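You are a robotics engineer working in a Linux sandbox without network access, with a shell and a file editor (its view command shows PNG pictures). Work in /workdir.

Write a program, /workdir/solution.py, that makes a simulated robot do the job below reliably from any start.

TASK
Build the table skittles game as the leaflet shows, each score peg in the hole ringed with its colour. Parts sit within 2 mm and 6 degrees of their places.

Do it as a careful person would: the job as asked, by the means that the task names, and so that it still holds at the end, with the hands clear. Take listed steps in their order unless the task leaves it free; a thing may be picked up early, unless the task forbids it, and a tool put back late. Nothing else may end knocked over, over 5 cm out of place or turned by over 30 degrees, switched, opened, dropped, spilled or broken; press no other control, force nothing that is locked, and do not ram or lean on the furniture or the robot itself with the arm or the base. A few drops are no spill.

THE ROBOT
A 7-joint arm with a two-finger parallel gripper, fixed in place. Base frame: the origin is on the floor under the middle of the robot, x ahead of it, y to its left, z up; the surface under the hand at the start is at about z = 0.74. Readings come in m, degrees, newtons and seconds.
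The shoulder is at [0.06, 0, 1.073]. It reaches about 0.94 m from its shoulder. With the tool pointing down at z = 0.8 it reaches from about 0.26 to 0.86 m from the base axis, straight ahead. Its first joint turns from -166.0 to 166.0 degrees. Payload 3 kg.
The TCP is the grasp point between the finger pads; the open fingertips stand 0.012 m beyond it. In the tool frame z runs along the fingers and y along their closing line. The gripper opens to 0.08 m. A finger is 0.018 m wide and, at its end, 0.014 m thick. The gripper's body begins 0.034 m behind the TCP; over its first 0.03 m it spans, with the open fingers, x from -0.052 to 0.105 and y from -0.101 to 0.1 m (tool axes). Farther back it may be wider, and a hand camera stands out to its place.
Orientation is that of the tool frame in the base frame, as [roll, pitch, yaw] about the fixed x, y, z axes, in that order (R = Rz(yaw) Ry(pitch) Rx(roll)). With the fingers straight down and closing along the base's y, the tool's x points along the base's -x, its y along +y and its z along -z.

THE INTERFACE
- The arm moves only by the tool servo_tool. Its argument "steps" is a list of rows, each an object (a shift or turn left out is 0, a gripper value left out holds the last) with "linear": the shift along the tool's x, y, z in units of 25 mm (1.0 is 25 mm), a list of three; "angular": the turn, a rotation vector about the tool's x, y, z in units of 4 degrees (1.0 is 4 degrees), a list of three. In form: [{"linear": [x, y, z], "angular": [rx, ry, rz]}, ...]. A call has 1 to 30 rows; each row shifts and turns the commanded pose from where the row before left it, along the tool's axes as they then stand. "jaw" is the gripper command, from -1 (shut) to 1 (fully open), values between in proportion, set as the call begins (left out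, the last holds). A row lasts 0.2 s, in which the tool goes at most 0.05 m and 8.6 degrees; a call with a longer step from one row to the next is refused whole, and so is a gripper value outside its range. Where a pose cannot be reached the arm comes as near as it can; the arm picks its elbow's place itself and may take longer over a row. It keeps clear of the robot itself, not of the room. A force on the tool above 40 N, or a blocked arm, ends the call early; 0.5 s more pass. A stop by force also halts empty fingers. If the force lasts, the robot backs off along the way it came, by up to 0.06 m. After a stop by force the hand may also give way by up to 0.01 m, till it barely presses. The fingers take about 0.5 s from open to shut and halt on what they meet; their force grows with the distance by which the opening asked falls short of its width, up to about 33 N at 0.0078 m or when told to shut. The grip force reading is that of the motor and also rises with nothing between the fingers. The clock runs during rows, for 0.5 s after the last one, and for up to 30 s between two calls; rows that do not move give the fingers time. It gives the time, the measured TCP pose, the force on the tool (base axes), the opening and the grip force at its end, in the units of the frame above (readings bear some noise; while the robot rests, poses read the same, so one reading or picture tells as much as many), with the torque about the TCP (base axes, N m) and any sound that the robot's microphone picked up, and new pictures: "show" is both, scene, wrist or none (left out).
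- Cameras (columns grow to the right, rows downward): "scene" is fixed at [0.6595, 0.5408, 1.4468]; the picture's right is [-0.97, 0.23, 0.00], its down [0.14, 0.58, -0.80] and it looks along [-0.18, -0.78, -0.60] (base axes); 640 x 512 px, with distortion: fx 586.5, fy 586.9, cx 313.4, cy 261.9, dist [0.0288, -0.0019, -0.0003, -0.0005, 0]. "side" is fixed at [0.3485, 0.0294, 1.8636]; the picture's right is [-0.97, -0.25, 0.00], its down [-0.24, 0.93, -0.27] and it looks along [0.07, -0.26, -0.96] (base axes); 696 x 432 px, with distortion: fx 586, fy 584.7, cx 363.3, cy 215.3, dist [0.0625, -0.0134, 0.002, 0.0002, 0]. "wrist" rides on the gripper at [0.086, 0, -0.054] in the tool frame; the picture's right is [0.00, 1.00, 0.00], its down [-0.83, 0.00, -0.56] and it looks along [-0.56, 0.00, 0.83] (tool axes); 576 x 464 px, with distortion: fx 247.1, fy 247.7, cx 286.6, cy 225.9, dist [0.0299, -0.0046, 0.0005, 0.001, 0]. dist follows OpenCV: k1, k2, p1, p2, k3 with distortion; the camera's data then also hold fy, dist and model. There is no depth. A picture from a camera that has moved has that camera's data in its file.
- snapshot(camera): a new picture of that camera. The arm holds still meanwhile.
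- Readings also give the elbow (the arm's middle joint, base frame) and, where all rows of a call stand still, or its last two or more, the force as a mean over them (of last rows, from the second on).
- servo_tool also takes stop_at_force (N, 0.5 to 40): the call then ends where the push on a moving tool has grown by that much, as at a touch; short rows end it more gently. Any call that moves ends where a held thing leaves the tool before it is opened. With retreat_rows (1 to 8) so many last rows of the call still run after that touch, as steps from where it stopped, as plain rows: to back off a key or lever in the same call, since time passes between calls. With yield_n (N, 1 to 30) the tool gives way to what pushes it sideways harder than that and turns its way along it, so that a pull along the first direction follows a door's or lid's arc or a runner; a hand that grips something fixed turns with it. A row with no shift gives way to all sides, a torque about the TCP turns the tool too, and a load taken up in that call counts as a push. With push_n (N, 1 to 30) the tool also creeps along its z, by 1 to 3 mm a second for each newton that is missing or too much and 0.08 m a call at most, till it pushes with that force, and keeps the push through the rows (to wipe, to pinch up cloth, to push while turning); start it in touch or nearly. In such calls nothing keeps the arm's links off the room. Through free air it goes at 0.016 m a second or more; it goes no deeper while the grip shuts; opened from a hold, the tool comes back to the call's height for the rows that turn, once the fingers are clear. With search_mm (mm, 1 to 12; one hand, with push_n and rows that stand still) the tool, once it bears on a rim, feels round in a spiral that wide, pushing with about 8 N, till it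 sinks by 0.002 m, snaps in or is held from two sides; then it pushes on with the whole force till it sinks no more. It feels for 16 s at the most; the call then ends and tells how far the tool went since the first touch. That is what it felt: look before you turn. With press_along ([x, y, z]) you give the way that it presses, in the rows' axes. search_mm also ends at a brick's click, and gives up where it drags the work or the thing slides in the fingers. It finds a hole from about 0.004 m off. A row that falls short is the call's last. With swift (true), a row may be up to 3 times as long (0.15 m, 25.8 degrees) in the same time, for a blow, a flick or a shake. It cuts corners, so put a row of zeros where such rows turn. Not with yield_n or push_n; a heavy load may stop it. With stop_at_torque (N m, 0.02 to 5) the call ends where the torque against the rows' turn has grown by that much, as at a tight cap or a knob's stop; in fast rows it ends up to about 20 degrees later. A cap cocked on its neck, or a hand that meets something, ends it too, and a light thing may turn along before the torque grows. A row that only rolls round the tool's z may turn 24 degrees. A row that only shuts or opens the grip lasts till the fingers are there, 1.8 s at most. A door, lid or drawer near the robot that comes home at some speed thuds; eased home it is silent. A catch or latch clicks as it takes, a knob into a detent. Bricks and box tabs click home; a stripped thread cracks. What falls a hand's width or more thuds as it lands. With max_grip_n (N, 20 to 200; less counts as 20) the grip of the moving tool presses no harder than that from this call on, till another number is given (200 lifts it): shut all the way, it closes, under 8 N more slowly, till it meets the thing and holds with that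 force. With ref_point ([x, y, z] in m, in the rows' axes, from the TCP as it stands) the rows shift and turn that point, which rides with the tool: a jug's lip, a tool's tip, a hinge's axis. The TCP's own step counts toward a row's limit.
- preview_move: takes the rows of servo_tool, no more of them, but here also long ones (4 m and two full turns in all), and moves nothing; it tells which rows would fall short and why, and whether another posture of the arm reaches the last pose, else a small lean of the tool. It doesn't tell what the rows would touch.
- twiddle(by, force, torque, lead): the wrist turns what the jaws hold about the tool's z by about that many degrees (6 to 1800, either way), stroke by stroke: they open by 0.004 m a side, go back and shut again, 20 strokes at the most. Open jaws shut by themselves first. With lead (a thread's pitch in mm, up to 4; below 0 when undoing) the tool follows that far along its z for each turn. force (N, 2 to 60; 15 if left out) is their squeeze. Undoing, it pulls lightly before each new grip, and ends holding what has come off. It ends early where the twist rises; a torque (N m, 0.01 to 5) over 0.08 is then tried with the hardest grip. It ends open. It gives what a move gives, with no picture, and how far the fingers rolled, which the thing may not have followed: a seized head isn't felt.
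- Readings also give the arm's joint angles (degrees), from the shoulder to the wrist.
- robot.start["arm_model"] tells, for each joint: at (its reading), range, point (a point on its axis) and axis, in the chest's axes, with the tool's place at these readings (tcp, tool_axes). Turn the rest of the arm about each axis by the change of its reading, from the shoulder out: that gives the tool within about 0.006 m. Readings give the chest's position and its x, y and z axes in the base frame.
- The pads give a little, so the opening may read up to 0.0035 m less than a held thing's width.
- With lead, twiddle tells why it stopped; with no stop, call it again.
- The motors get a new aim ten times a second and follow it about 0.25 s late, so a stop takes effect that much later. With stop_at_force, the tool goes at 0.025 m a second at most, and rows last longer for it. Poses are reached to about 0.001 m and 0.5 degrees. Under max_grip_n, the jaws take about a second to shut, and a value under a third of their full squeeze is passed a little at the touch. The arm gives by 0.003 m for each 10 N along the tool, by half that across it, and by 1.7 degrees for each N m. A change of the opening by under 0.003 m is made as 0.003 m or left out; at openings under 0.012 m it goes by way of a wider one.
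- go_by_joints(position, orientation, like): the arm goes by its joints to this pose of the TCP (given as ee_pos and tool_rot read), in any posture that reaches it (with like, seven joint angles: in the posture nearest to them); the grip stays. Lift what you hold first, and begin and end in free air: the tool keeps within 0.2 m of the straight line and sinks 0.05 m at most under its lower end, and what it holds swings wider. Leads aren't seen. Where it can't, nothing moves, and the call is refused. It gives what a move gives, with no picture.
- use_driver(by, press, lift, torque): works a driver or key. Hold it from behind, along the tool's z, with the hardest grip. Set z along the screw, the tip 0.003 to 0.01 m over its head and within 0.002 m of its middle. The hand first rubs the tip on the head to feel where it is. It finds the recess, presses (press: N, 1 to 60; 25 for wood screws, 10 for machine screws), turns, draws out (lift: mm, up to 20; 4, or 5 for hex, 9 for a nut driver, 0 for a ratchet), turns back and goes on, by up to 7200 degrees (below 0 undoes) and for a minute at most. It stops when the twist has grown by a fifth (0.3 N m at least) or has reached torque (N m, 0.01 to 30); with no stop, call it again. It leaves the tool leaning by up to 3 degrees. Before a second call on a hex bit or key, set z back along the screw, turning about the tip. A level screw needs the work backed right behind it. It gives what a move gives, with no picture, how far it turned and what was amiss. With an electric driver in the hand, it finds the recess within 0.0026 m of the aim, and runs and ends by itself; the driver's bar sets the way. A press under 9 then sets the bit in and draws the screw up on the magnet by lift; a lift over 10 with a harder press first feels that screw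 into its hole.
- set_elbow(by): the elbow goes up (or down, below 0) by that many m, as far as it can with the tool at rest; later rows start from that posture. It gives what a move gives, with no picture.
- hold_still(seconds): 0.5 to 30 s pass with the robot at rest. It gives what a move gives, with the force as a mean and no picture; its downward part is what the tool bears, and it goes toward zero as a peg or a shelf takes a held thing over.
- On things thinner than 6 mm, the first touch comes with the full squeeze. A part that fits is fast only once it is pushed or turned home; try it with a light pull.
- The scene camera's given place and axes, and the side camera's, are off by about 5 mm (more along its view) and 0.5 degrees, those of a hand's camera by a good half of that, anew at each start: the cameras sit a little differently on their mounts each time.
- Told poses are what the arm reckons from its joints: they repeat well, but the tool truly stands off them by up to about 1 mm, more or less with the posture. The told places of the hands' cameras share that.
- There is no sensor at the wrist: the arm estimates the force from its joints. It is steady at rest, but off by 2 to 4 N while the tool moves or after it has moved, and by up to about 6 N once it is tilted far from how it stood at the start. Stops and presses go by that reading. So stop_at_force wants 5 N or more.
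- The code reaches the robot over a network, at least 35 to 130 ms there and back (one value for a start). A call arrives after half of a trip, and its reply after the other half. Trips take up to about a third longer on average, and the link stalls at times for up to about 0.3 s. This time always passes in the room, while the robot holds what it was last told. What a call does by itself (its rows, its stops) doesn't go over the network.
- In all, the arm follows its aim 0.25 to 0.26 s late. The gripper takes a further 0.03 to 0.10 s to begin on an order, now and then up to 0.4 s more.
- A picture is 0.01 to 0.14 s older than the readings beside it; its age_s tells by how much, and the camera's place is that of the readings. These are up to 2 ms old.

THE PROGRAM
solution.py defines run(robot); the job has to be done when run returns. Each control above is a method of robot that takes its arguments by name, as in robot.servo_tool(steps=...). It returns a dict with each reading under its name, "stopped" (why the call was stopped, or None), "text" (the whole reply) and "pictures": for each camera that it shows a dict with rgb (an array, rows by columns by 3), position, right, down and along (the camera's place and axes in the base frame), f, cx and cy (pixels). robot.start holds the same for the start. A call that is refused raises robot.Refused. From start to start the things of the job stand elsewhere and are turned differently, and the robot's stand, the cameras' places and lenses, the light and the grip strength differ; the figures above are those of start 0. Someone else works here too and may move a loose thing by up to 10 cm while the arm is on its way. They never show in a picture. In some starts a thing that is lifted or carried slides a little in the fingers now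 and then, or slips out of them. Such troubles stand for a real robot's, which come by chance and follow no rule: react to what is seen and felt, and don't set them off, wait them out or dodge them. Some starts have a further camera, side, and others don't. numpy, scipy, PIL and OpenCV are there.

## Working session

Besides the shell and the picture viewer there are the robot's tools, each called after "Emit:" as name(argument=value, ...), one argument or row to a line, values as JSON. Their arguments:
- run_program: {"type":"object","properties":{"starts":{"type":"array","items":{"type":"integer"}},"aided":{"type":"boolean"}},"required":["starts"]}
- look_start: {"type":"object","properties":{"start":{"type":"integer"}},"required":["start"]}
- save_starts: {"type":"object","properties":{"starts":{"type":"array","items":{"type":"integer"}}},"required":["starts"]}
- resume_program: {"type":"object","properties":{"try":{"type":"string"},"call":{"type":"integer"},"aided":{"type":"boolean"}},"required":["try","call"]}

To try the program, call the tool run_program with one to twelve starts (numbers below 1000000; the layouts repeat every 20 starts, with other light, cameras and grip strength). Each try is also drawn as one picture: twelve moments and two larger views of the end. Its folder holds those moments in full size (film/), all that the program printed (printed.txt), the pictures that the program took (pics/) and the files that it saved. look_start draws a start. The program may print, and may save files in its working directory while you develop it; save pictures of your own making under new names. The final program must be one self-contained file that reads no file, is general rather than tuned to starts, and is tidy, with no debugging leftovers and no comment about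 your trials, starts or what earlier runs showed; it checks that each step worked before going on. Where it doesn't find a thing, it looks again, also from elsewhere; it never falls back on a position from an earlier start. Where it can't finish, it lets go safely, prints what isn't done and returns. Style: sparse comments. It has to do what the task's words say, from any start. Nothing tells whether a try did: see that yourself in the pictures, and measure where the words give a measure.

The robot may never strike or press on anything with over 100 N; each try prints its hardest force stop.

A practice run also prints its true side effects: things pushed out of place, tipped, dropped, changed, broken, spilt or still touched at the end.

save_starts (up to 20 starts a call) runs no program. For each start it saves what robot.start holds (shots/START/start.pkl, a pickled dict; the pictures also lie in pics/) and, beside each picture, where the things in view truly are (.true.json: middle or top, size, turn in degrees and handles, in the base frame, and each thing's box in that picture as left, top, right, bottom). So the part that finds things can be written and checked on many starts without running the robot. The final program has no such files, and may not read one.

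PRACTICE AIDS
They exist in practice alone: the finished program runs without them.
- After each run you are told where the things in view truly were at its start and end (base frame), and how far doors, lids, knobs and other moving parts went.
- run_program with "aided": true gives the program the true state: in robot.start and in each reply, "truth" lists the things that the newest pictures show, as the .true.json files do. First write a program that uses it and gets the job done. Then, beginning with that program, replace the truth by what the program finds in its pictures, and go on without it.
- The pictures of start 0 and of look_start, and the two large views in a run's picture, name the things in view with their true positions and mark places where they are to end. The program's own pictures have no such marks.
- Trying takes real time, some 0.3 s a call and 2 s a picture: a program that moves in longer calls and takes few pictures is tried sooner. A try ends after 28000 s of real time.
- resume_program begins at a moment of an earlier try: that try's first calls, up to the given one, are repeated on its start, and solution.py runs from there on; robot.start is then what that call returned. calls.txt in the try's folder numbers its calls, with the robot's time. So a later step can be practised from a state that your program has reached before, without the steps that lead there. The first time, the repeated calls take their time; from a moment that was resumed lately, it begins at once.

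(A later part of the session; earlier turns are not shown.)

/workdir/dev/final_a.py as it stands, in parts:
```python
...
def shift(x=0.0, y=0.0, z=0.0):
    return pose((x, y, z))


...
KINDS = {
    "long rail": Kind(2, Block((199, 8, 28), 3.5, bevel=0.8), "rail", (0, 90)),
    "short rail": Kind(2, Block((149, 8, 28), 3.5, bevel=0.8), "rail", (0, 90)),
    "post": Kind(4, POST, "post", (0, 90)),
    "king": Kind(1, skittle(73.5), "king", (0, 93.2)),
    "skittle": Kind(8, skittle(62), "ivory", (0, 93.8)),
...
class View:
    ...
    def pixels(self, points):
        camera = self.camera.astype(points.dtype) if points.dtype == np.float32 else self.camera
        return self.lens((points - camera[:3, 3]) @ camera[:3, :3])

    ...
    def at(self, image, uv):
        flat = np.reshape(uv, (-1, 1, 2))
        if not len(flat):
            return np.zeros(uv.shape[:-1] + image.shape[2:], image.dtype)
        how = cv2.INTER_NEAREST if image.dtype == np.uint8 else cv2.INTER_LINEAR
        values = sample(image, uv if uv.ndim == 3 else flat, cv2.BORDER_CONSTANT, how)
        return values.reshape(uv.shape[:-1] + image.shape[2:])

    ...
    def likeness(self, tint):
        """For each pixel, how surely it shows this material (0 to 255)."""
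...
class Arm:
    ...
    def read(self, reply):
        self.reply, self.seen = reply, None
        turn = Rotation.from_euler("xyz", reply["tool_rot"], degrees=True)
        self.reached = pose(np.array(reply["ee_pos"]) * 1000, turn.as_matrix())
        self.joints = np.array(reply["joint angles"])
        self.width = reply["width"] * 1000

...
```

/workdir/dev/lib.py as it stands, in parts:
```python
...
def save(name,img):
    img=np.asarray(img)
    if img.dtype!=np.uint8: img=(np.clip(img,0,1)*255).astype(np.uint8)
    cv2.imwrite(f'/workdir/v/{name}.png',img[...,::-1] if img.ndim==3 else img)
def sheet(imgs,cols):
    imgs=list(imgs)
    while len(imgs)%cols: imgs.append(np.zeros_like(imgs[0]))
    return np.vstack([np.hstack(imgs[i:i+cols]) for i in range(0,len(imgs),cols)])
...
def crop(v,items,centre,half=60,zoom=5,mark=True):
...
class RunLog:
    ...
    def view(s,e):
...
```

```bash
cd /workdir; cat dev/src/b_shapes.py; cat dev/lib.py dev/show.py; ls runs | tail -15
```

```text
# ---------------------------------------------------------------- shapes

class Shape:
    """A rigid shape. Its contour is a set of points, each with the direction across the edge."""

    def unhidden(self, points, eye):
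        steps = np.r_[1.5, 2.5, np.arange(4, 60, 2.5)]
        rays = points[:, None] + unit(eye - points)[:, None] * steps[:, None]
        return self.depth(rays).max(1) < 0.15

    def outline(self, eye):
        """The edges seen from eye: points, directions across them, and which are silhouette."""
        points, across, rim = self.edges(eye)
        keep = self.unhidden(points, eye)
        return points[keep], across[keep], rim[keep]


def facing_edges(points, first, second, eye):
    """For edges between two faces: which are seen, the direction across, which are silhouette."""
    sight = unit(eye - points)
    a, b = (first * sight).sum(1), (second * sight).sum(1)
    across = unit(np.cross(np.cross(first, second), sight))
    across *= np.where((across * (first + second)).sum(1) < 0, -1, 1)[:, None]
    return (a > 0) | (b > 0), across, (a > 0) != (b > 0)


class Turned(Shape):
    """A shape turned on a lathe about z; the profile lists (radius, height) from the foot up."""
    round = True
    symmetries = [spin(Z, t) for t in range(0, 360, 15)]

    def __init__(self, profile, bands=()):
        self.profile = p = np.array(profile, float)
        self.height = p[-1, 1]
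        self.middle = np.array([0, 0, self.height / 2])
        side = unit(np.c_[np.diff(p[:, 1]), -np.diff(p[:, 0])])
        flank = []
        for a, b, n in zip(p, p[1:], side):
            count = max(1, round(norm(b - a) / 2))
            flank += [np.r_[a + (b - a) * (i + 0.5) / count, n] for i in range(count)]
        self.flank = np.array(flank)
        normals = np.vstack([[0, -1], side, [0, 1]])
        rings = []
        for (r, z), a, b in zip(p, normals, normals[1:]):
            if a[0] * b[1] - a[1] * b[0] > 0.02 and r > 1:
                for t in np.linspace(0, 360, int(r * 3) + 4, endpoint=False):
                    e = bearing(t)
                    rings.append([e * r + Z * z, e * a[0] + Z * a[1], e * b[0] + Z * b[1],
                                  X * (z in bands)])
        self.rings = np.array(rings).transpose(1, 0, 2)
        spokes = np.array([bearing(t) for t in range(0, 360, 30)])
        rows = np.vstack([self.flank[::2, :2], p])
        self.skin = np.vstack([spokes * r + Z * z for r, z in rows])
        self.hulls = [np.vstack([spokes * r + Z * z for r, z in p[i:i + 2]])
                      for i in range(len(p) - 1)]

    def depth(self, points):
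        z = points[..., 2]
        r = np.interp(z, self.profile[:, 1], self.profile[:, 0])
        inside = r - np.hypot(points[..., 0], points[..., 1])
        return np.minimum(inside, np.minimum(z, self.height - z))

    def edges(self, eye):
        r, z, out, up = self.flank.T
        cos = (r * out + up * (z - eye[2])) / np.maximum(out * np.hypot(*eye[:2]), 1e-9)
        seen = np.tile(abs(cos) < 1, 2)
        t = np.arccos(np.clip(cos, -1, 1))
        t = np.arctan2(eye[1], eye[0]) + np.r_[t, -t]
        r, z, out, up = np.tile(self.flank.T, 2)
        points = np.c_[r * np.cos(t), r * np.sin(t), z][seen]
        normals = np.c_[out * np.cos(t), out * np.sin(t), up][seen]
        ring, first, second, painted = self.rings
        shown, across, rim = facing_edges(ring, first, second, eye)
        keep = rim | (shown & (painted[:, 0] > 0))
        return (np.vstack([points, ring[keep]]), np.vstack([normals, across[keep]]),
                np.r_[np.ones(len(points), bool), rim[keep]])


class Block(Shape):
    """A box standing on z = 0, with bevelled edges and with boxes cut out of it."""
    round = False

    def __init__(self, size, step, bevel=0.0, cuts=()):
        self.size = np.array(size, float)
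        self.low, self.high = self.size * [-0.5, -0.5, 0], self.size * [0.5, 0.5, 1]
        self.height, self.middle = size[2], np.array([0, 0, size[2] / 2])
        self.cuts, self.bevel = cuts, 0
        self.symmetries = [np.eye(4)] + [about(self.middle, spin(a, 180)) for a in (X, Y, Z) if not cuts]
        self.skin = box_skin(self.low, self.high, 4.5)
        self.hulls = [corners(self.low, self.high)]
        found = []
        planes = [sorted({v[k] for box in [(self.low, self.high), *cuts] for v in box})
                  for k in range(3)]
        for k, (i, j) in enumerate([(1, 2), (0, 2), (0, 1)]):
            count = max(4, round(self.size[k] / step))
            for a, b in itertools.product(planes[i], planes[j]):
                line = np.zeros((count, 3))
                line[:, i], line[:, j] = a, b
                line[:, k] = np.linspace(self.low[k] + 1.5, self.high[k] - 1.5, count)
                outward = [(np.eye(3)[i] * s, np.eye(3)[j] * t) for s in (1, -1) for t in (1, -1)]
                solid = np.array([self.depth(line - 0.1 * (u + v)) > 0 for u, v in outward])
                for n in np.flatnonzero(solid.sum(0) == 1):
                    found.append([line[n], *outward[solid[:, n].argmax()]])
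        points, first, second = np.array(found).transpose(1, 0, 2)
        if bevel:
            slant = unit(first + second)
            points = np.vstack([points - bevel * second, points - bevel * first])
            first, second = np.vstack([first, second]), np.vstack([slant, slant])
        self.creases, self.bevel = (points, first, second), bevel

    def depth(self, points):
        def into(low, high, bevel=0):
            d = np.minimum(points - low, high - points)
            x, y, z = d[..., 0], d[..., 1], d[..., 2]
            inside = np.minimum(np.minimum(x, y), z)
            if bevel:
                corner = np.minimum(np.minimum(x + y, y + z), x + z)
                inside = np.minimum(inside, (corner - bevel) / 2 ** 0.5)
            return inside
        inside = into(self.low, self.high, self.bevel)
        for low, high in self.cuts:
            inside = np.minimum(inside, -into(np.array(low), np.array(high)))
        return inside

    def edges(self, eye):
        shown, across, rim = facing_edges(*self.creases, eye)
        keep = rim if self.bevel else shown
        return self.creases[0][keep], across[keep], rim[keep]


MAT_TOP, BOARD_TOP = 9.0, 27.0
TABLE = (-560, -225, -30), (600, 260, 0)  # DEV
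WORKPLACE = (-530, -205), (530, 200)
MAT = (-400, -185, 0), (400, 125, MAT_TOP)
SIDE_BOARDS = [((455, 135, 0), (650, 500, 18)), ((-650, 135, 0), (-455, 500, 18))]
HOLDER = (175, 45, 0), (345, 75, 23)
RACK = [((x - 7, -163, 0), (x + 7, -11, 20)) for x in (-320, -220)]
CLOTH = (525, -130, 0), (620, 135, 25)
LEAFLET = (-210, 0, 0), (210, 25, 305)
LEAFLET_LEAN = spin(X, -29)
SOCKETS = [(105 * a, 80 * b) for a, b in ((-1, 1), (1, 1), (-1, -1), (1, -1))]
RINGED = [(-78, 56), (-78, -56)]
TOP_HOLE = (-66, 0)
SPOTS = [(25 + 27 * (i + j), 27 * (i - j)) for i in (-1, 0, 1) for j in (-1, 0, 1)]


class Marks(Shape):
    """Edges on a level face, each a point and the direction in which the picture grows brighter there."""

    def __init__(self, marks):
        self.points, self.across = np.array(marks, float).transpose(1, 0, 2)

    def outline(self, eye):
        tangent = np.cross(Z, self.across)
        across = unit(np.cross(tangent, eye - self.points))
        return self.points, across, np.zeros(len(across), bool)


class Board(Marks):
    middle = np.array([0, 0, BOARD_TOP])
    low, high = np.array([-124, -99, MAT_TOP]), np.array([124, 99, BOARD_TOP])
    hulls = [corners(low, high)]
    skin = box_skin(low, high, 6)

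    def __init__(self):
        discs = [(TOP_HOLE, 4.25, 14)] + [(spot, 8.65, 15) for spot in SPOTS]
        for x, y in RINGED:
            discs += [((x, y), 8.5, 24)] + [((x + 13 * i, y), 3.2, 10) for i in (1, 2, 3)]
        marks = [(np.r_[c, BOARD_TOP] + bearing(t) * r, bearing(t))
                 for c, r, n in discs for t in np.linspace(0, 360, n, endpoint=False)]
        marks += [(np.r_[c, BOARD_TOP] + bearing(t) * 11.2 + bearing(t + 90) * s, bearing(t))
                  for c in SOCKETS for t in (0, 90, 180, 270) for s in np.linspace(-9, 9, 7)]
        super().__init__(marks)


def skittle(height):
    return Turned([(7.5, 0), (8, 0.6), (8, 4), (10, 0.33 * height), (5.2, 0.67 * height),
                   (7.5, 0.81 * height), (7.5, height - 3.8), (4, height)])


PEG = Turned([(2.2, 0), (3, 1), (3, 9.99), (5, 10), (6, 11), (6, 49), (4, 51)])
TOP = Turned([(0.6, 0), (4, 3.7), (4, 11.5), (17, 18.7), (17, 22.5), (5, 27.5), (5, 50.9), (3.6, 52.3)],
             bands=(22.5,))
POST = Block((22, 22, 48), 2.5, cuts=[((5, -4.2, 10), (12, 4.2, 49)), ((-4.2, 5, 10), (4.2, 12, 49))])
BOARD = Board()
MAT_RIM = Marks([((x, MAT[k][1], MAT_TOP), out) for k, out in enumerate((-Y, Y)) for x in range(-380, 381, 8)] +
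                [((MAT[k][0], y, MAT_TOP), out) for k, out in enumerate((-X, X)) for y in range(-165, 106, 4)])

# Each kind of part: how many, its shape, its material, and the tilts at which it can rest.
Kind = namedtuple("Kind", "count shape tint rests")
KINDS = {
    "long rail": Kind(2, Block((199, 8, 28), 3.5, bevel=0.8), "rail", (0, 90)),
    "short rail": Kind(2, Block((149, 8, 28), 3.5, bevel=0.8), "rail", (0, 90)),
    "post": Kind(4, POST, "post", (0, 90)),
    "king": Kind(1, skittle(73.5), "king", (0, 93.2)),
    "skittle": Kind(8, skittle(62), "ivory", (0, 93.8)),
    "blue peg": Kind(1, PEG, "blue", (0, 90)),
    "red peg": Kind(1, PEG, "red", (0, 90)),
    "top": Kind(1, TOP, "beech", (0, 49, 113)),
}

Seat = namedtuple("Seat", "name pose depth")


def list_seats(pegs):
    """Where each part belongs on the board and how deep it goes in, in the order of the leaflet."""
    return [
        *(Seat("post", shift(*s, 17) @ spin(Z, t), 10) for s, t in zip(SOCKETS, (-90, 180, 0, 90))),
        *(Seat("long rail", shift(0, y, BOARD_TOP), 38) for y in (80, -80)),
        *(Seat("short rail", shift(x, 0, BOARD_TOP) @ spin(Z, 90), 38) for x in (-105, 105)),
        Seat("king", shift(*SPOTS[4], 24), 3),
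        *(Seat("skittle", shift(*s, 24), 3) for s in sorted(SPOTS[:4] + SPOTS[5:])),
        *(Seat(name, shift(*hole, 17), 10) for name, hole in zip(pegs, RINGED)),
        Seat("top", shift(*TOP_HOLE, 16), 11)]


def over(points, low, high):
    return ((points[..., :2] > low[:2]) & (points[..., :2] < high[:2])).all(-1)


def ground(points, board):
    """The height of what things rest on at these places."""
    on_board = over(apply(inv(board), points), BOARD.low, BOARD.high)
    return np.where(on_board, BOARD_TOP, over(points, *MAT) * MAT_TOP)


def resting(shape, x, y, level, turn):
    """The pose of a shape turned so, with its middle over x, y and its lowest point at level."""
    T = turn @ pose(-shape.middle)
    return shift(x, y, level - apply(T, shape.skin)[:, 2].min()) @ T


def hand_boxes(width):
    """The hand as boxes in the tool frame: six for the fingers, then body, camera and wrist."""
    w = width / 2
    finger = [((-9.2, w, -7.5), (9.2, w + 14.3, 11.5)), ((-10, w + 3, -15), (10, w + 21, -5)),
              ((-10.7, w + 9, -34), (10.7, w + 26.5, -13))]
    mirrored = [((a[0], -b[1], a[2]), (b[0], -a[1], b[2])) for a, b in finger]
    return np.array(finger + mirrored + [
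        ((-19, -102, -110), (19, 102, -34)), ((-53, -16, -81), (-19, 16, -44)),
        ((80, -14, -82), (98, 14, -49)), ((19, -14, -98), (108, 14, -62)),
        ((-45, -45, -260), (45, 45, -105))], float)

import glob,pickle,json,sys,time
for f in sorted(glob.glob('/workdir/dev/src/[a-y]_*.py')): exec(compile(open(f).read(),f,'exec'))
np.set_printoptions(suppress=True,precision=2,linewidth=180)
def load_survey(n):
    d=pickle.load(open(f'/workdir/surv/{n}.pkl','rb'))
    d['views']=[View(*v) for v in d['views']]
    L=read_lighting(d['views'],np.eye(4))
    for v in d['views']: v.lighting=L
    return d
def save(name,img):
    img=np.asarray(img)
    if img.dtype!=np.uint8: img=(np.clip(img,0,1)*255).astype(np.uint8)
    cv2.imwrite(f'/workdir/v/{name}.png',img[...,::-1] if img.ndim==3 else img)
def sheet(imgs,cols):
    imgs=list(imgs)
    while len(imgs)%cols: imgs.append(np.zeros_like(imgs[0]))
    return np.vstack([np.hstack(imgs[i:i+cols]) for i in range(0,len(imgs),cols)])
KIND={'corner post':'post','long rail':'long rail','short rail':'short rail','small skittle':'skittle','king skittle':'king'}
def truth(n,frame):
    out=[]
    for f in sorted(glob.glob(f'/workdir/shots/{n%20}/pics/*.true.json')):
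        for t in json.load(open(f))['things']:
            if t['name'] not in KIND: continue
            c=apply(inv(frame),np.array(t['centre'])*1000)
            if any(norm(c-o['c'])<2 for o in out): continue
            out.append(dict(kind=KIND[t['name']],c=c,yaw=t['yaw']-heading(frame[:3,0]),tilt=t['tilt']))
    return out
def crop(v,items,centre,half=60,zoom=5,mark=True):
    c=v.pixels(np.array(centre,float));M=np.array([[zoom,0,(half-c[0])*zoom],[0,zoom,(half-c[1])*zoom]],float)
    im=cv2.warpAffine((v.rgb*255).astype(np.uint8),M,(2*half*zoom,)*2,flags=cv2.INTER_CUBIC)
    if mark:
      for S,T in items:
        p,a,r=S.outline(apply(inv(T),v.eye))
        for u,k in zip(v.pixels(apply(T,p))@M[:,:2].T+M[:,2],r):
            if abs(u).max()<5000: cv2.circle(im,(int(u[0]*8),int(u[1]*8)),10,(0,255,0) if k else (0,255,255),-1,cv2.LINE_AA,3)
    return im
def recal(d):
    vs=d['views']
    x,met,count=fit(BOARD,vs,lambda x,v:inv(v.camera@motion(x[6:]))@motion(x[:6]),[1,1,.5,.05,.05,1,1,1,1,.3,.3,.5],(3,2,1.5,1.5))
    B,M=motion(x[:6]),motion(x[6:]);d['frame']=d['frame']@B;d['mount']=d['mount']@M
    d['views']=[v.corrected(B,M) for v in vs]
    return d
class RunLog:
    def __init__(s,run):
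        s.dir=glob.glob(f'/workdir/runs/{run}*' if '_' not in run else f'/workdir/runs/{run}')[0];d=pickle.load(open(s.dir+'/log.pkl','rb'));s.log,s.states,s.start=d['log'],d['states'],d['start']
        s.files=sorted(glob.glob(s.dir+'/pics/*_wrist.png'),key=lambda f:int(f.split('/')[-1].split('_')[0]))
        s.bycall={e['call']:e for e in s.log}
    def view(s,e):
        e=s.bycall[e] if isinstance(e,int) else e
        import os
        ix=s.dir+'/index.pkl';rd=lambda f:np.ascontiguousarray(cv2.imread(f)[...,::-1])
        if not hasattr(s,'index'):
            if not os.path.exists(ix): pickle.dump({zlib.crc32(rd(f).tobytes()):f for f in s.files},open(ix,'wb'))
            s.index=pickle.load(open(ix,'rb'))
        rgb=rd(s.index[e['key']])
        tool=inv(e['frame'])@e['reached'];return View(dict(e['meta'],rgb=rgb),tool@e['mount'],tool,e['width'],e['lighting'])
    def bench(s,e):
        e=s.bycall[e] if isinstance(e,int) else e
        b=Bench();b.board,b.leaflet=e['board'],e['leaflet'];b.seats=[Seat(*x) for x in s.states[0]['seats']]
        for n,T,k in e['parts']: p=Part(n,T);p.seat=k;b.parts.append(p)
        return b
    def arm(s):
        a=Arm.__new__(Arm);a.chain=Chain(s.start);a.frame=s.states[-1]['frame'];a.mount=s.states[-1]['mount'];return a
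import sys,re,glob
# compact view of a run's prints: ordinary tokens are dropped
F=float
for r in sys.argv[1:]:
    for d in sorted(glob.glob(f'/workdir/runs/{r}*')):
        print('==',d.split('/')[-1]);prev=[]
        for l in open(d+'/printed.txt'):
            l=l.rstrip().replace('-'*1500,'')
            if not l: continue
            l=re.sub(r'np\.float\d+\(([^)]*)\)',lambda m:m.group(1)[:4],l).replace('array','')
            l=re.sub(r' b\(([-\d.]+) ([-\d.]+) ([-\d.]+)\|([\d.]+) (\d+)\)',lambda m:m.group(0) if max(abs(F(m.group(1))),abs(F(m.group(2))))>1.2 or F(m.group(4))<.6 and int(m.group(5))>19 else '',l)
            l=re.sub(r' h\(([-\d.]+) ([-\d.]+) ([-\d.]+) q([\d.]+)/([\d.]+)\)',lambda m:m.group(0) if max(abs(F(m.group(k))) for k in (1,2,3))>1.1 or F(m.group(4))<.2 else '',l)
            l=re.sub(r' [a-z][a-z]\(([\d.]+) q([\d.]+) m([\d.]+)\)',lambda m:m.group(0) if F(m.group(1))>2.6 or F(m.group(3))<.45 else '',l)
            l=re.sub(r' aim\(([\d.]+) q([\d.]+)\)',lambda m:m.group(0) if F(m.group(1))>1.8 or F(m.group(2))<.3 else '',l)
            l=re.sub(r' t\[([-\d. ]+)\]',lambda m:m.group(0) if max(abs(F(x)) for x in m.group(1).split())>1.5 else '',l)
            l=re.sub(r' RESYNC\[([-\d. ]+)\]',lambda m:m.group(0) if max(abs(F(x)) for x in m.group(1).split())>6 else '',l)
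            l=re.sub(r'( \d\.\d)+ +end\[([-\d. ]+)\]',lambda m:'' if abs(F(m.group(2).split()[2]))<1.3 else m.group(1)+' end[%s]'%m.group(2),l)
            l=re.sub(r' w[\d.]+','',l);l=re.sub(r' F-?\d+','',l);l=re.sub(r' +',' ',l);l=l.replace(' sure 0.00','').replace('. ',' ').replace('.]',']').replace('[ ','[')
            l=l.replace(' [stopped in row 3: it sank and bears again, or is held from t]','').replace('; the commanded pose is now the measured one','')
            if re.fullmatch(r'\d+ \d+s [a-z ]+\[[-\d ]+\] p0 L\d ?',l): continue
            m=re.fullmatch(r' inspect [a-z ]+\[[-\d ]+\] t[\d.]+ q([\d.]+) moved ([\d.]+)( sure ([\d.]+))?',l)
            if m and F(m.group(1))>.4 and F(m.group(2))<1.5 and (not m.group(4) or F(m.group(4))>.3): continue
            if l.startswith((' spot',' found [] {}',' cal')) or l.strip()=='audit': continue
            if l in prev[-2:]: continue
            prev.append(l);print(l[:300])
035_start52
035_start53
035_start57
036_start60
036_start61
036_start62
036_start63
036_start64
036_start65
036_start66
036_start67
036_start68
036_start69
036_start70
036_start71
```

```bash
cd /workdir; python3 dev/show.py 036_start66 | cut -c1-260 | head -90; python3 dev/show.py 036_start62 | cut -c1-260 | head -40
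```

```text
== 036_start66
 mat [-0.05 0.38 0 0 0 -0.05] [0.05 -0.38 0 0 0 0.05]
 found [('short rail', ([-433., 50., 4]), 90, 0.88), ('top', ([426., -134., 18]), 49, 0.49)] {}
Trouble: the post slid in the fingers and has to be taken anew.
2 237s post [-298 46 33] p0 L0 SLID(0.0 16.4 1.0 q0.36/0.78) MAT SLID(0.0 16.8 0.6 q0.35/0.75) down0.0
2 335s post [-220 71 33] p0 L0 0.4 end[-0.1 0.1 9.3] SEARCH[-0.6 -2.4 0.1] b(-0.6 -1.5 0.4|0.90 142)
3 410s post [-308 96 33] p0 L0 0.4 end[0 -0.3 9.9] SEARCH[-0.2 -0.3 0.3]
7 597s short rail [-434 50 4] p45 L45 down0.9
 inspect short rail [279 -94 84] t90.0 q0.77 moved 1.5
7 666s short rail [279 -94 84] p35 L55 SLID(1.0 -0.1 0.8 q0.46/0.61) MAT SLID(1.1 -0.3 0.8 q0.51/0.66) down-0.2
7 736s short rail [-282 71 23] p0 L0 0.2 end[0 -0.8 1.7] SEARCH[0.5 -6.2 -0.6] b(0.2 -2.2 -0.9|0.94 202)
 posture [-1 4 6 -0 -0 -0] [22 44 21 89 -19 50 -109] [39 42 0 89 0 49 -119] [38 42 2 89 -2 49 -118]
 TRAVEL stopped in row 6: the held thing left the tool [-116.98 180.05 -4.11 -0.23 0 39.56] [22 11.8 10.9 129.9 -3.9 38.4 -149.3] [50.96 27.49 0 105.04 -0.01 47.31 -173.6 ]
Trouble: stopped in row 6: the held thing left the tool.
13 963s skittle [350 -164 40] p0 L0 [stopped in row 6: the held thing left the tool; the commande]
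 found [('skittle', ([215., -119., 18]), 94, 0.79)] {}
 TRAVEL stopped in row 5: the held thing left the tool [217.66 20.06 17.21 0.4 -0.2 -150.16] [37 -4.2 17.4 155.9 2.7 27.9 -142.7] [48.73 23.15 0 112.06 0.02 44.85 4.17]
Trouble: stopped in row 5: the held thing left the tool.
15 1126s skittle [31 -194 31] p0 L0 [stopped in row 5: the held thing left the tool; the commande]
 found [('skittle', ([18., -100., 36]), 94, 0.34)] {}
 gone skittle [17.67 -99.9 36.29] 0.2256505869602073
 found [('skittle', ([59., -65., 33]), 94, 0.3)] {}
 inspect skittle [48 -65 33] t93.8 q0.30 moved 10.9
 shifted skittle [48.15 -64.98 32.82] [60.44 -65.15 33.76] 12.32561597160275 0.32761652332438873
15 1316s skittle [51 -31 55] p0 L0 down0.2
14 1384s skittle [24 -58 55] p0 L0 down0.4
12 1457s skittle [-3 -31 55] p0 L0 down0.5
 lost skittle [36.89 -56.59 33.92] 0.2690950036931856
 found [('skittle', ([11., -97., 36]), 94, 0.32)] {}
aim(0.6 q0.30) DRAG[-23 9] touch-8.8 F[-1 -0 4] F[5 -2 6]
 lost skittle [11.07 -96.71 36.29] 0.2590568433589869
 found [('skittle', ([51., -61., 34]), 94, 0.33)] {}
 inspect skittle [52 -62 32] t93.8 q0.32 moved 3.6
 shifted skittle [52.24 -62.2 32.03] [58.69 -62.58 31.19] 6.5264319713517 0.3252724921043697
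12 1862s skittle [-3 -31 55] p0 L0 down0.4
12 2041s skittle [-3 -31 55] p0 L0 down0.1
12 2216s skittle [-3 -31 55] p12 L11 down0.1
12 2390s skittle [-3 -31 55] p25 L25 down0.2
12 2566s skittle [-3 -31 55] p25 L25 down0.2
12 2788s skittle [-3 -31 55] p0 L0 down0.3
12 2961s skittle [-3 -30 55] p0 L0 down0.1
12 3140s skittle [-3 -31 55] p0 L0 down0.5
12 3312s skittle [-3 -31 55] p25 L25 down-0.2
 posture [-1 -0 1 0 -0 -0] [87 21 -26 136 36 1 -16] [49 18 0 135 -45 3 49] [48 18 1 135 -45 3 48]
12 3488s skittle [-3 -31 55] p25 L24 down0.0
12 3675s skittle [-3 -30 55] p12 L11 down0.2
12 3849s skittle [-3 -30 55] p25 L25 down0.1
12 4029s skittle [-3 -31 55] p25 L25 down0.1
12 4202s skittle [-3 -30 55] p35 L35 down-0.1
Not in place: skittle, skittle, skittle, skittle, skittle, blue peg, red peg, top.
 time 4225.5 ['skittle', 'skittle', 'skittle', 'skittle', 'skittle', 'blue peg', 'red peg', 'top']
== 036_start62
 mat [0.17 0.3 0 0 0 0.01] [-0.17 -0.3 0 0 0 -0.01]
 found [('skittle', ([431., 20., 31]), 0, 0.43), ('skittle', ([176., -163., 40]), 0, 0.4), ('skittle', ([-100., -102., 36]), 49, 0.33)] {}
 lost skittle [-99.85 -102.37 35.52] 0.1282221291904213
 found [] {'skittle': 1}
 found [('skittle', ([-128., 67., 23]), 80, 0.24)] {}
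 lost skittle [-127.56 67.44 22.96] 0.05796763442393412
 found [('skittle', ([5., 52., 58]), 30, 0.0)] {}
 lost skittle [4.9 52.47 57.51] 0.09453284426691085
 found [('skittle', ([-77., -51., 49]), 64, 0.3)] {}
 lost skittle [-76.97 -50.77 48.5 ] 0.09807771564965985
 found [('skittle', ([60., -76., 47]), 63, 0.21)] {}
 lost skittle [59.71 -75.61 47.22] 0.1169561181466543
 found [] {'skittle': 1}
 found [('skittle', ([95., -96., 36]), 94, 0.24)] {}
 lost skittle [95.3 -95.5 36.29] 0.2058495293855168
 found [] {'skittle': 1}
1 500s post [-428 58 24] p0 L0 0.4 end[0.1 0.6 9.5] SEARCH[0.1 0.2 0.5]
 found [('skittle', ([440., -167., 31]), 0, 0.35)] {}
3 662s post [-100 -184 33] p0 L0 0.4 end[-0.1 -0.1 9.1] SEARCH[0.1 -0.2 0.5]
12 1026s skittle [396 111 40] p0 L0 aim(0.6 q0.27)
17 1256s blue peg [330 59 38] p0 L0 b(0.2 0.1 0.1|0.57 37)
18 1302s red peg [190 60 39] p0 L0 0.3 end[0.1 0.3 10 ] SEARCH[0.7 -0.4 -2.5]
The game is built.
 time 1401.9 []
```

```bash
cd /workdir; cat dev/src/c_view.py
```

```text
# ---------------------------------------------------------------- pictures

# Light, hue and warmth of each material as against the mat, from shade to full light.
COLOURS = {
    "mat": [(-1.5, 0.01, 0.02), (0.3, 0, -0.01)],
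    "table": [(-0.3, 0.1, 0.33), (0.3, 0.08, 0.22), (0.55, 0.062, 0.14), (1, 0.052, 0.11)],
    "paper": [(0.3, 0.01, 0.07), (1, 0.01, 0.06)],
    "board": [(-0.4, -0.04, 0.46), (0.45, -0.03, 0.3), (0.65, -0.015, 0.22), (1, -0.01, 0.19)],
    "beech": [(-0.5, 0.01, 0.66), (0.4, -0.01, 0.46), (0.8, -0.01, 0.32)],
    "post": [(-2.4, 0.3, 0.84), (-1.1, 0.17, 0.77), (-0.1, 0.15, 0.53), (0.15, 0.15, 0.48)],
    "rail": [(-0.95, 0.2, 0.97), (-0.45, 0.16, 0.92), (0.2, 0.1, 0.71), (0.65, 0.06, 0.56)],
    "ivory": [(-0.7, 0.025, 0.48), (-0.4, 0.015, 0.39), (0.3, 0.01, 0.31), (0.6, 0.01, 0.2), (1, 0.015, 0.15)],
    "king": [(-1.7, 0.8, 1.52), (-0.8, 0.62, 1.45), (-0.2, 0.56, 1.17), (0.25, 0.46, 0.88)],
    "red": [(-2.1, 1, 1.15), (-1.6, 1.3, 1.5), (-1.2, 1.32, 1.75), (-0.7, 1.24, 1.59), (0.2, 0.72, 0.78)],
    "blue": [(-2.1, 0.5, -0.65), (-1.6, 0.43, -1), (-1.1, 0.2, -1.15), (-0.35, 0.17, -1.12), (0.25, 0.11, -0.82)],
    "green": [(-1.2, -0.74, -0.23), (0.3, -0.45, -0.11)],
}
ALIKE = {("ivory", "board"): 0.1, ("ivory", "paper"): 0.3, ("beech", "board"): 0.5, ("paper", "mat"): 0}
TINTS = sorted({kind.tint for kind in KINDS.values()})
GAMMA = 2.2


def told_camera(picture):
    axes = np.c_[picture["right"], picture["down"], picture["along"]]
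    return pose(np.array(picture["position"]) * 1000, Rotation.from_matrix(axes).as_matrix())


def sample(image, uv, border=cv2.BORDER_REPLICATE, how=cv2.INTER_LINEAR):
    """The image's values at a 2-d array of pixel places."""
    uv = np.clip(uv, -3000, 3000).astype(np.float32)
    return cv2.remap(image, uv, None, how, borderMode=border)


class View:
    """A picture and where it was taken from."""

    def __init__(self, picture, camera, tool=None, width=0.0, lighting=None):
        self.lighting, self.colours, self.inverse = lighting, None, inv(camera)
        self.picture, self.camera, self.tool, self.width = picture, camera, tool, width
        self.rgb = np.asarray(picture["rgb"], np.float32) / 255
        self.free = np.zeros(self.rgb.shape[:2], np.uint8)
        self.free[3:-3, 3:-3] = 1
        if tool is not None:
            boxes = hand_boxes(width)[:7]
            boxes[6, 0, 2] = -50
            for low, high in boxes:
                self.paint(self.free, apply(tool, corners(low - 0.7, high + 0.7)), 0)

    @property
    def eye(self):
        return self.camera[:3, 3]

    def corrected(self, frame, mount):
        """The same picture after corrections to the bench frame and the camera's mount."""
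        return View(self.picture, inv(frame) @ self.camera @ mount, inv(frame) @ self.tool, self.width, self.lighting)

    def lens(self, q):
        """Pixel places of points given in the camera's frame."""
        p = self.picture
        k1, k2, p1, p2, k3 = map(float, p.get("dist", np.zeros(5)))
        depth = np.maximum(q[..., 2], 1)
        x, y = q[..., 0] / depth, q[..., 1] / depth
        r = np.minimum(x * x + y * y, 3)
        gain = 1 + r * (k1 + r * (k2 + r * k3))
        xy = np.clip(x * y, -3, 3)
        u = x * gain + 2 * p1 * xy + p2 * (r + 2 * np.minimum(x * x, 3))
        v = y * gain + 2 * p2 * xy + p1 * (r + 2 * np.minimum(y * y, 3))
        return np.stack([u * p["f"] + p["cx"], v * p.get("fy", p["f"]) + p["cy"]], -1)

    def pixels(self, points):
        camera = self.camera.astype(points.dtype) if points.dtype == np.float32 else self.camera
        return self.lens((points - camera[:3, 3]) @ camera[:3, :3])

    def paint(self, image, points, value):
        """Fills the convex hull of the points' images."""
        uv = np.clip(self.pixels(points), -3000, 3000)
        hull = cv2.convexHull(np.round(uv * 8).astype(np.int32))
        cv2.fillConvexPoly(image, hull, value, shift=3)

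    def at(self, image, uv):
        flat = np.reshape(uv, (-1, 1, 2))
        if not len(flat):
            return np.zeros(uv.shape[:-1] + image.shape[2:], image.dtype)
        how = cv2.INTER_NEAREST if image.dtype == np.uint8 else cv2.INTER_LINEAR
        values = sample(image, uv if uv.ndim == 3 else flat, cv2.BORDER_CONSTANT, how)
        return values.reshape(uv.shape[:-1] + image.shape[2:])

    def mat_colour(self):
        """The mat's colour in this picture, or None where too little of it shows."""
        x, y = np.meshgrid(np.arange(MAT[0][0] + 9, MAT[1][0], 9), np.arange(MAT[0][1] + 9, MAT[1][1], 9))
        points = np.stack([x, y, np.full_like(x, MAT_TOP)], -1).astype(float)
        uv = self.pixels(points)
        rgb = self.at(self.rgb, uv)[(self.at(self.free, uv) > 0) & ((abs(x) > 135) | (y < -110))]
        rgb = rgb[rgb[:, 0] < rgb[:, 1] * 1.1]
        return np.median(rgb, 0) if len(rgb) > 60 else None

    def tones(self, grey):
        """Light, hue and warmth of each pixel as against the mat's usual colour."""
        mat = self.mat_colour()
        if mat is not None:
            grey = grey * np.clip(mat[1] / grey[1], 0.7, 1.4)
        r, g, b = cv2.split(np.log((cv2.GaussianBlur(self.rgb, (0, 0), 0.8) + 0.03) / np.float32(grey + 0.03)))
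        return (r + g + b) / 3, r - 2 * g + b, r - b

    def likeness(self, tint):
        """For each pixel, how surely it shows this material (0 to 255)."""
        if self.colours is None:
            grey, cast = self.lighting
            light, hue, warmth = self.tones(grey)
            hue, warmth = (v - float(c) * ramp(light, -0.4, 0.4) for v, c in zip((hue, warmth), cast))
            step = np.clip((light + 3) * 50, 0, 255).astype(np.uint8)
            level = np.arange(256) / 50 - 3
            blown = ramp(np.maximum(self.rgb[..., 0], self.rgb[..., 2]), 0.95, 1) * 0.06
            match = {}
            for name, knots in COLOURS.items():
                lights, hues, warmths = np.array(knots).T
                h, w = np.interp(level, lights, hues), np.interp(level, lights, warmths)
                beyond = (level - np.clip(level, lights[0], lights[-1])) / 0.15
                loose = 0.018 + 0.1 * abs(h) + 0.02 * abs(w) + 0.03 * np.maximum(-level - 0.5, 0)
                h, w, beyond, loose, wide = (cv2.LUT(step, np.float32(v)) for v in
                                             (h, w, beyond, loose, 0.05 + 0.08 * abs(w)))
                miss = ((hue - h) / (loose + blown)) ** 2 + ((warmth - w) / (wide + blown * 2)) ** 2
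                match[name] = cv2.pow(1 + (miss + beyond ** 2) / 8, -5)
            self.colours = {}
            for name in [*TINTS, "paper", "green"]:
                rivals = [m * ALIKE.get((name, n), 1) for n, m in match.items() if n != name]
                share = match[name] / (match[name] + np.max(rivals, 0) + 0.003)
                self.colours[name] = (share * 255).astype(np.uint8)
            # Ivory is hard to tell from the board by its colour, but it is paler than what lies around.
            raised = ramp(cv2.morphologyEx(light, cv2.MORPH_TOPHAT, np.ones((35, 35), np.uint8)), 0.05, 0.3)
            self.colours["pale"] = np.uint8(raised * cv2.add(self.colours["ivory"], self.colours["paper"]))
            # The top is beech with a green band; the holder and the rack are beech too.
            wood, limit = self.colours["beech"], np.full_like(self.free, 255)
            band = np.minimum(self.colours.pop("green"), cv2.dilate(wood, np.ones((7, 7), np.uint8)))
            for low, high in [HOLDER, *RACK]:
                self.paint(limit, corners(np.subtract(low, 1.5), np.add(high, 1.5)), 100)
            self.colours["beech"] = np.minimum(np.maximum(wood, band), limit)
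        return self.colours[tint]

    def clear_of(self, place, others):
        """Where the picture is covered neither by the hand nor by things nearer than place."""
        free = self.free.copy()
        limit = norm(place - self.eye)
        for shape, T in others:
            middle = apply(T, shape.middle)
            if norm(middle - self.eye) < limit and (middle - self.eye) @ self.camera[:3, 2] > 20:
                for hull in shape.hulls:
                    self.paint(free, apply(T, hull), 0)
        return cv2.erode(free, np.ones((3, 3), np.uint8))


def read_lighting(views, board):
    """The mat's colour, and the cast in hue and warmth that the light gives to the board."""
    grey = np.median([c for c in map(View.mat_colour, views) if c is not None], 0)
    face = apply(board, BOARD.skin[BOARD.skin[:, 2] == BOARD_TOP] * [0.9, 0.9, 1])
    light, hue, warmth = np.vstack([
        view.at(np.dstack(view.tones(grey)), view.pixels(face))[view.at(view.free, view.pixels(face)) > 0]
        for view in views]).T
    lights, hues, warmths = np.array(COLOURS["board"]).T
    return grey, np.median([hue - np.interp(light, lights, hues), warmth - np.interp(light, lights, warmths)], 1)


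def edge_profiles(view, uv, normal, reach, polarity):
    """How strong an edge lies at each offset along the normals."""
    offsets = np.arange(-reach - 2, reach + 2.01, 0.25)
    along = normal[:, ::-1] * [1, -1]
    line = uv[:, None] + normal[:, None] * offsets[:, None]
    colour = sum(sample(view.rgb, line + along[:, None] * k, how=cv2.INTER_CUBIC)
                 for k in (-0.8, 0, 0.8)) / 3
    # Blur acts on the light itself, so edges keep their places only with the gamma undone.
    light = np.maximum(colour, 0.02) ** GAMMA
    slope = ndimage.gaussian_filter1d(light, 2.0, axis=1, order=1) * 4
    slope /= GAMMA * ndimage.uniform_filter1d(light, 41, axis=1) ** (1 - 1 / GAMMA)
    if polarity is None:
        strength = np.maximum(slope[..., 1], 0) * 1.7
    else:
        grey = slope.mean(-1, keepdims=True)
        strength = norm(grey + (slope - grey) * 2, axis=-1)
    return offsets, strength, line


def fit(shape, views, placed, sigma, reaches, masks=None, tint=None):
    """Fits a shape's edges to pictures.

    placed(x, view) is the shape's pose in the camera's frame; sigma is the prior spread of x.
    Returns x and, for each view, the share of edge points that found an edge and their number.
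    """
    # A last unknown is by how many pixels light and shade make the shape seem swollen.
    sigma = np.r_[sigma, 0.5]
    x = np.zeros(len(sigma))
    masks = masks or [view.free for view in views]
    for reach in reaches:
        slopes, strengths, owner = [], [], []
        for k, (view, mask) in enumerate(zip(views, masks)):
            T = placed(x[:-1], view)
            points, across, rim = shape.outline(inv(T)[:3, 3])
            uv = view.lens(apply(T, points))
            keep = view.at(mask, uv) > 0
            if not keep.any():
                continue
            points, across, rim, uv = points[keep], across[keep], rim[keep], uv[keep]
            sight = points - inv(T)[:3, 3]
            along = view.lens(apply(T, points + 0.05 * unit(np.cross(sight, across)))) - uv
            normal = unit(along[:, ::-1] * [1, -1])
            outward = view.lens(apply(T, points + 0.05 * across)) - uv
            normal *= np.sign((normal * outward).sum(1) + 1e-12)[:, None]
            moved = [view.lens(apply(placed(x[:-1] + d, view), points)) for d in np.eye(len(x) - 1) * 0.01]
            slopes.append(np.stack([((m - uv) * normal).sum(1) * 100 for m in moved] + [np.ones(len(uv))], 1))
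            offsets, strength, line = edge_profiles(view, uv + normal * x[-1], normal, reach, tint)
            if tint is not None:
                like = view.at(view.likeness(tint), line) / 255
                inner, outer = np.roll(like, 6, 1), np.roll(like, -6, 1)
                gate = (0.15 + 0.85 * inner) * (1 - 0.6 * outer)
                strength = strength * np.where(rim[:, None], gate, np.maximum(inner, outer) * 0.7 + 0.1)
            strengths.append(strength)
            owner.append(np.full(len(uv), k))
        if not slopes:
            return x[:-1], np.zeros(len(views)), np.zeros(len(views))
        J, S, owner = np.vstack(slopes), np.vstack(strengths), np.concatenate(owner)
        before, peak, after = S[:, 7:-9], S[:, 8:-8], S[:, 9:-7]
        where = offsets[8:-8] + 0.125 * np.clip(
            (before - after) / np.minimum(before - 2 * peak + after, -1e-9), -1, 1)
        worth = np.where((peak >= before) & (peak > after), peak / (peak + 0.04), 0)
        step, rows = np.zeros(len(x)), np.arange(len(J))
        for spread in reach * np.array([0.7, 0.5, 0.35, 0.25, 0.2]):
            miss = where - (J @ step)[:, None]
            vote = worth / (1 + (miss / spread) ** 2)
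            best = vote.argmax(1)
            weight = vote[rows, best] * worth[rows, best] / (1 + (miss[rows, best] / spread) ** 2)
            weight = weight / (0.35 * max(reach, 1.5)) ** 2
            step = np.linalg.solve(J.T @ (J * weight[:, None]) + np.diag(sigma ** -2),
                                   J.T @ (weight * where[rows, best]) - x / sigma ** 2)
        x = x + step
    met = (ramp(worth, 0.12, 0.35) * (abs(where - (J @ step)[:, None]) < 0.7)).max(1)
    count = np.bincount(owner, minlength=len(views))
    fit.swell = x[-1]  # DEV
    return x[:-1], np.bincount(owner, met, len(views)) / np.maximum(count, 1), count


def ground_map(view, centre, half, step, height):
    """The picture as seen from straight above, at this height."""
    ticks = np.arange(-half, half + step / 2, step)
    x, y = np.meshgrid(centre[0] + ticks, centre[1] + ticks)
    uv = view.pixels(np.stack([x, y, np.full_like(x, height)], -1))
    return sample(view.rgb, uv), view.at(view.free, uv)


def board_pattern(step, yaw):
    """Brightness and colourfulness of the board from above, turned by yaw."""
    fine = np.full((361, 361, 2), (0.3, 0), np.float32)
    fine[81:280, 56:305] = 0.85, 0
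    for x, y in SOCKETS:
        fine[169 + y:192 + y, 169 + x:192 + x, 0] = 0.4
    for x, y in RINGED:
        cv2.circle(fine, (180 + x, 180 + y), 8, (0.35, 1), -1)
        for i in range(4):
            cv2.circle(fine, (180 + x + 13 * i, 180 + y), 3, (0.1, 0), -1)
    mask = np.zeros((361, 361, 1), np.float32)
    mask[63:298, 32:329] = 1
    half = int(185 / step)
    M = cv2.getRotationMatrix2D((180, 180), -yaw, 1 / step)
    M[:, 2] += half - 180
    fine = np.dstack([cv2.GaussianBlur(fine, (0, 0), step * 0.6), mask])
    return cv2.warpAffine(fine, M, (2 * half + 1,) * 2)


def spot_board(view, centre, half, height, step):
    """The likeliest pose of the board within half of centre, and how well it matches."""
    rgb, free = ground_map(view, centre, half + 185, step, height)
    grey = rgb.mean(-1)
    grey = np.where(free > 0, grey, grey[free > 0].mean() if free.any() else 0).astype(np.float32)
    vivid = (rgb[..., 0] - rgb[..., 1:].max(-1)).clip(0) + (rgb[..., 2] - rgb[..., 0]).clip(0)
    vivid = (vivid - cv2.blur(vivid, (int(60 / step),) * 2)) * free

    def match(yaw):
        light, paint, mask = cv2.split(board_pattern(step, yaw))
        light = (light - (light * mask).sum() / mask.sum()) * mask
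        mean, power, cross, rings = (cv2.matchTemplate(a, b, cv2.TM_CCORR) for a, b in (
            (grey, mask), (grey * grey, mask), (grey, light), (vivid, paint)))
        spread = np.sqrt(np.maximum(power - mean ** 2 / mask.sum(), mask.sum() * 0.01))
        score = cross / spread / norm(light) + np.clip(rings / paint.sum(), -0.2, 0.2)
        row, column = np.unravel_index(score.argmax(), score.shape)
        return score[row, column], yaw, (np.array([column, row]) - (len(score) - 1) / 2) * step

    best = max(map(match, range(0, 360, 6)), key=lambda m: m[0])
    score, yaw, offset = max(map(match, best[1] + np.arange(-4, 5)), key=lambda m: m[0])
    return pose(np.r_[centre[:2] + offset, height - BOARD_TOP]) @ spin(Z, yaw), score


def spot_mat(views):
    """The pose of the mat, which is thought to lie near the origin."""
    for place in sorted(itertools.product(range(-100, 101, 50), repeat=2), key=norm):
        def moved(x):
            return shift(*(place + x[:2])) @ spin(Z, x[2])

        x, met, count = fit(MAT_RIM, views, lambda x, v: v.inverse @ moved(x), (20, 20, 3), (30, 20, 12, 6, 3, 2))
        if met @ count > 0.55 * count.sum():
            return moved(x)
    return np.eye(4)


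def read_rings(views, board):
    """The names of the pegs that belong in the two ringed holes."""
    redness = []
    for hole in RINGED:
        ring = apply(board, [np.r_[hole, BOARD_TOP] + bearing(t) * 6 for t in range(0, 360, 20)])
        red, _, blue = np.vstack([view.at(view.rgb, view.pixels(ring)) for view in views]).T
        redness.append((red - blue).mean())
    return ["blue peg", "red peg"] if redness[0] < redness[1] else ["red peg", "blue peg"]
```

```bash
cd /workdir; cat > /tmp/t1.py <<'E'
exec(open('/workdir/dev/lib.py').read())
R=RunLog('036_start62')
es=[e for e in R.log if e['call']<=R.states[0]['call']+2]
print(len(es),[ (e['call'],e['who'][1]) for e in es][:40])
last=R.log[-1]
S=KINDS['skittle'].shape
T=shift(440,-167,0)
ims=[]
e0=[e for e in R.log if e['lighting'] is not None][0]
for e in R.log[:120]:
    if e['lighting'] is None: continue
    v=R.view(e)
    uv=v.pixels(np.array([440.,-167,31]))
    if 30<uv[0]<546 and 30<uv[1]<434 and v.at(v.free,uv[None])[0]>0 and norm(v.eye-[440,-167,31])<450:
        a=crop(v,[(S,T)],[440,-167,31],half=45,zoom=3,mark=False)
        c=v.pixels(np.array([440.,-167,31]));M=np.array([[3,0,(45-c[0])*3],[0,3,(45-c[1])*3]],float)
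        b=cv2.warpAffine(np.uint8(v.likeness('ivory')),M,(270,270));p=cv2.warpAffine(np.uint8(v.likeness('pale')),M,(270,270))
        ims.append(np.vstack([a,np.dstack([b]*3),np.dstack([p]*3)]))
print(len(ims))
save('s62',sheet(ims[:7],7))
E
python3 /tmp/t1.py
```

```text
48 [(2, 'spot_from_above'), (4, 'measure_bench'), (6, 'measure_bench'), (8, 'measure_bench'), (10, 'measure_bench'), (12, 'measure_bench'), (14, 'measure_bench'), (16, 'survey'), (18, 'survey'), (20, 'survey'), (22, 'survey'), (24, 'survey'), (26, 'survey'), (29, 'survey'), (32, 'survey'), (34, 'survey'), (36, 'survey'), (38, 'survey'), (40, 'survey'), (42, 'survey'), (45, 'survey'), (47, 'survey'), (49, 'survey'), (51, 'inspect'), (53, 'inspect'), (55, 'inspect'), (59, 'inspect'), (62, 'inspect'), (64, 'inspect'), (68, 'inspect'), (71, 'inspect'), (74, 'inspect'), (78, 'inspect'), (80, 'inspect'), (83, 'inspect'), (85, 'inspect'), (87, 'inspect'), (89, 'inspect'), (92, 'inspect'), (94, 'inspect')]
7
```

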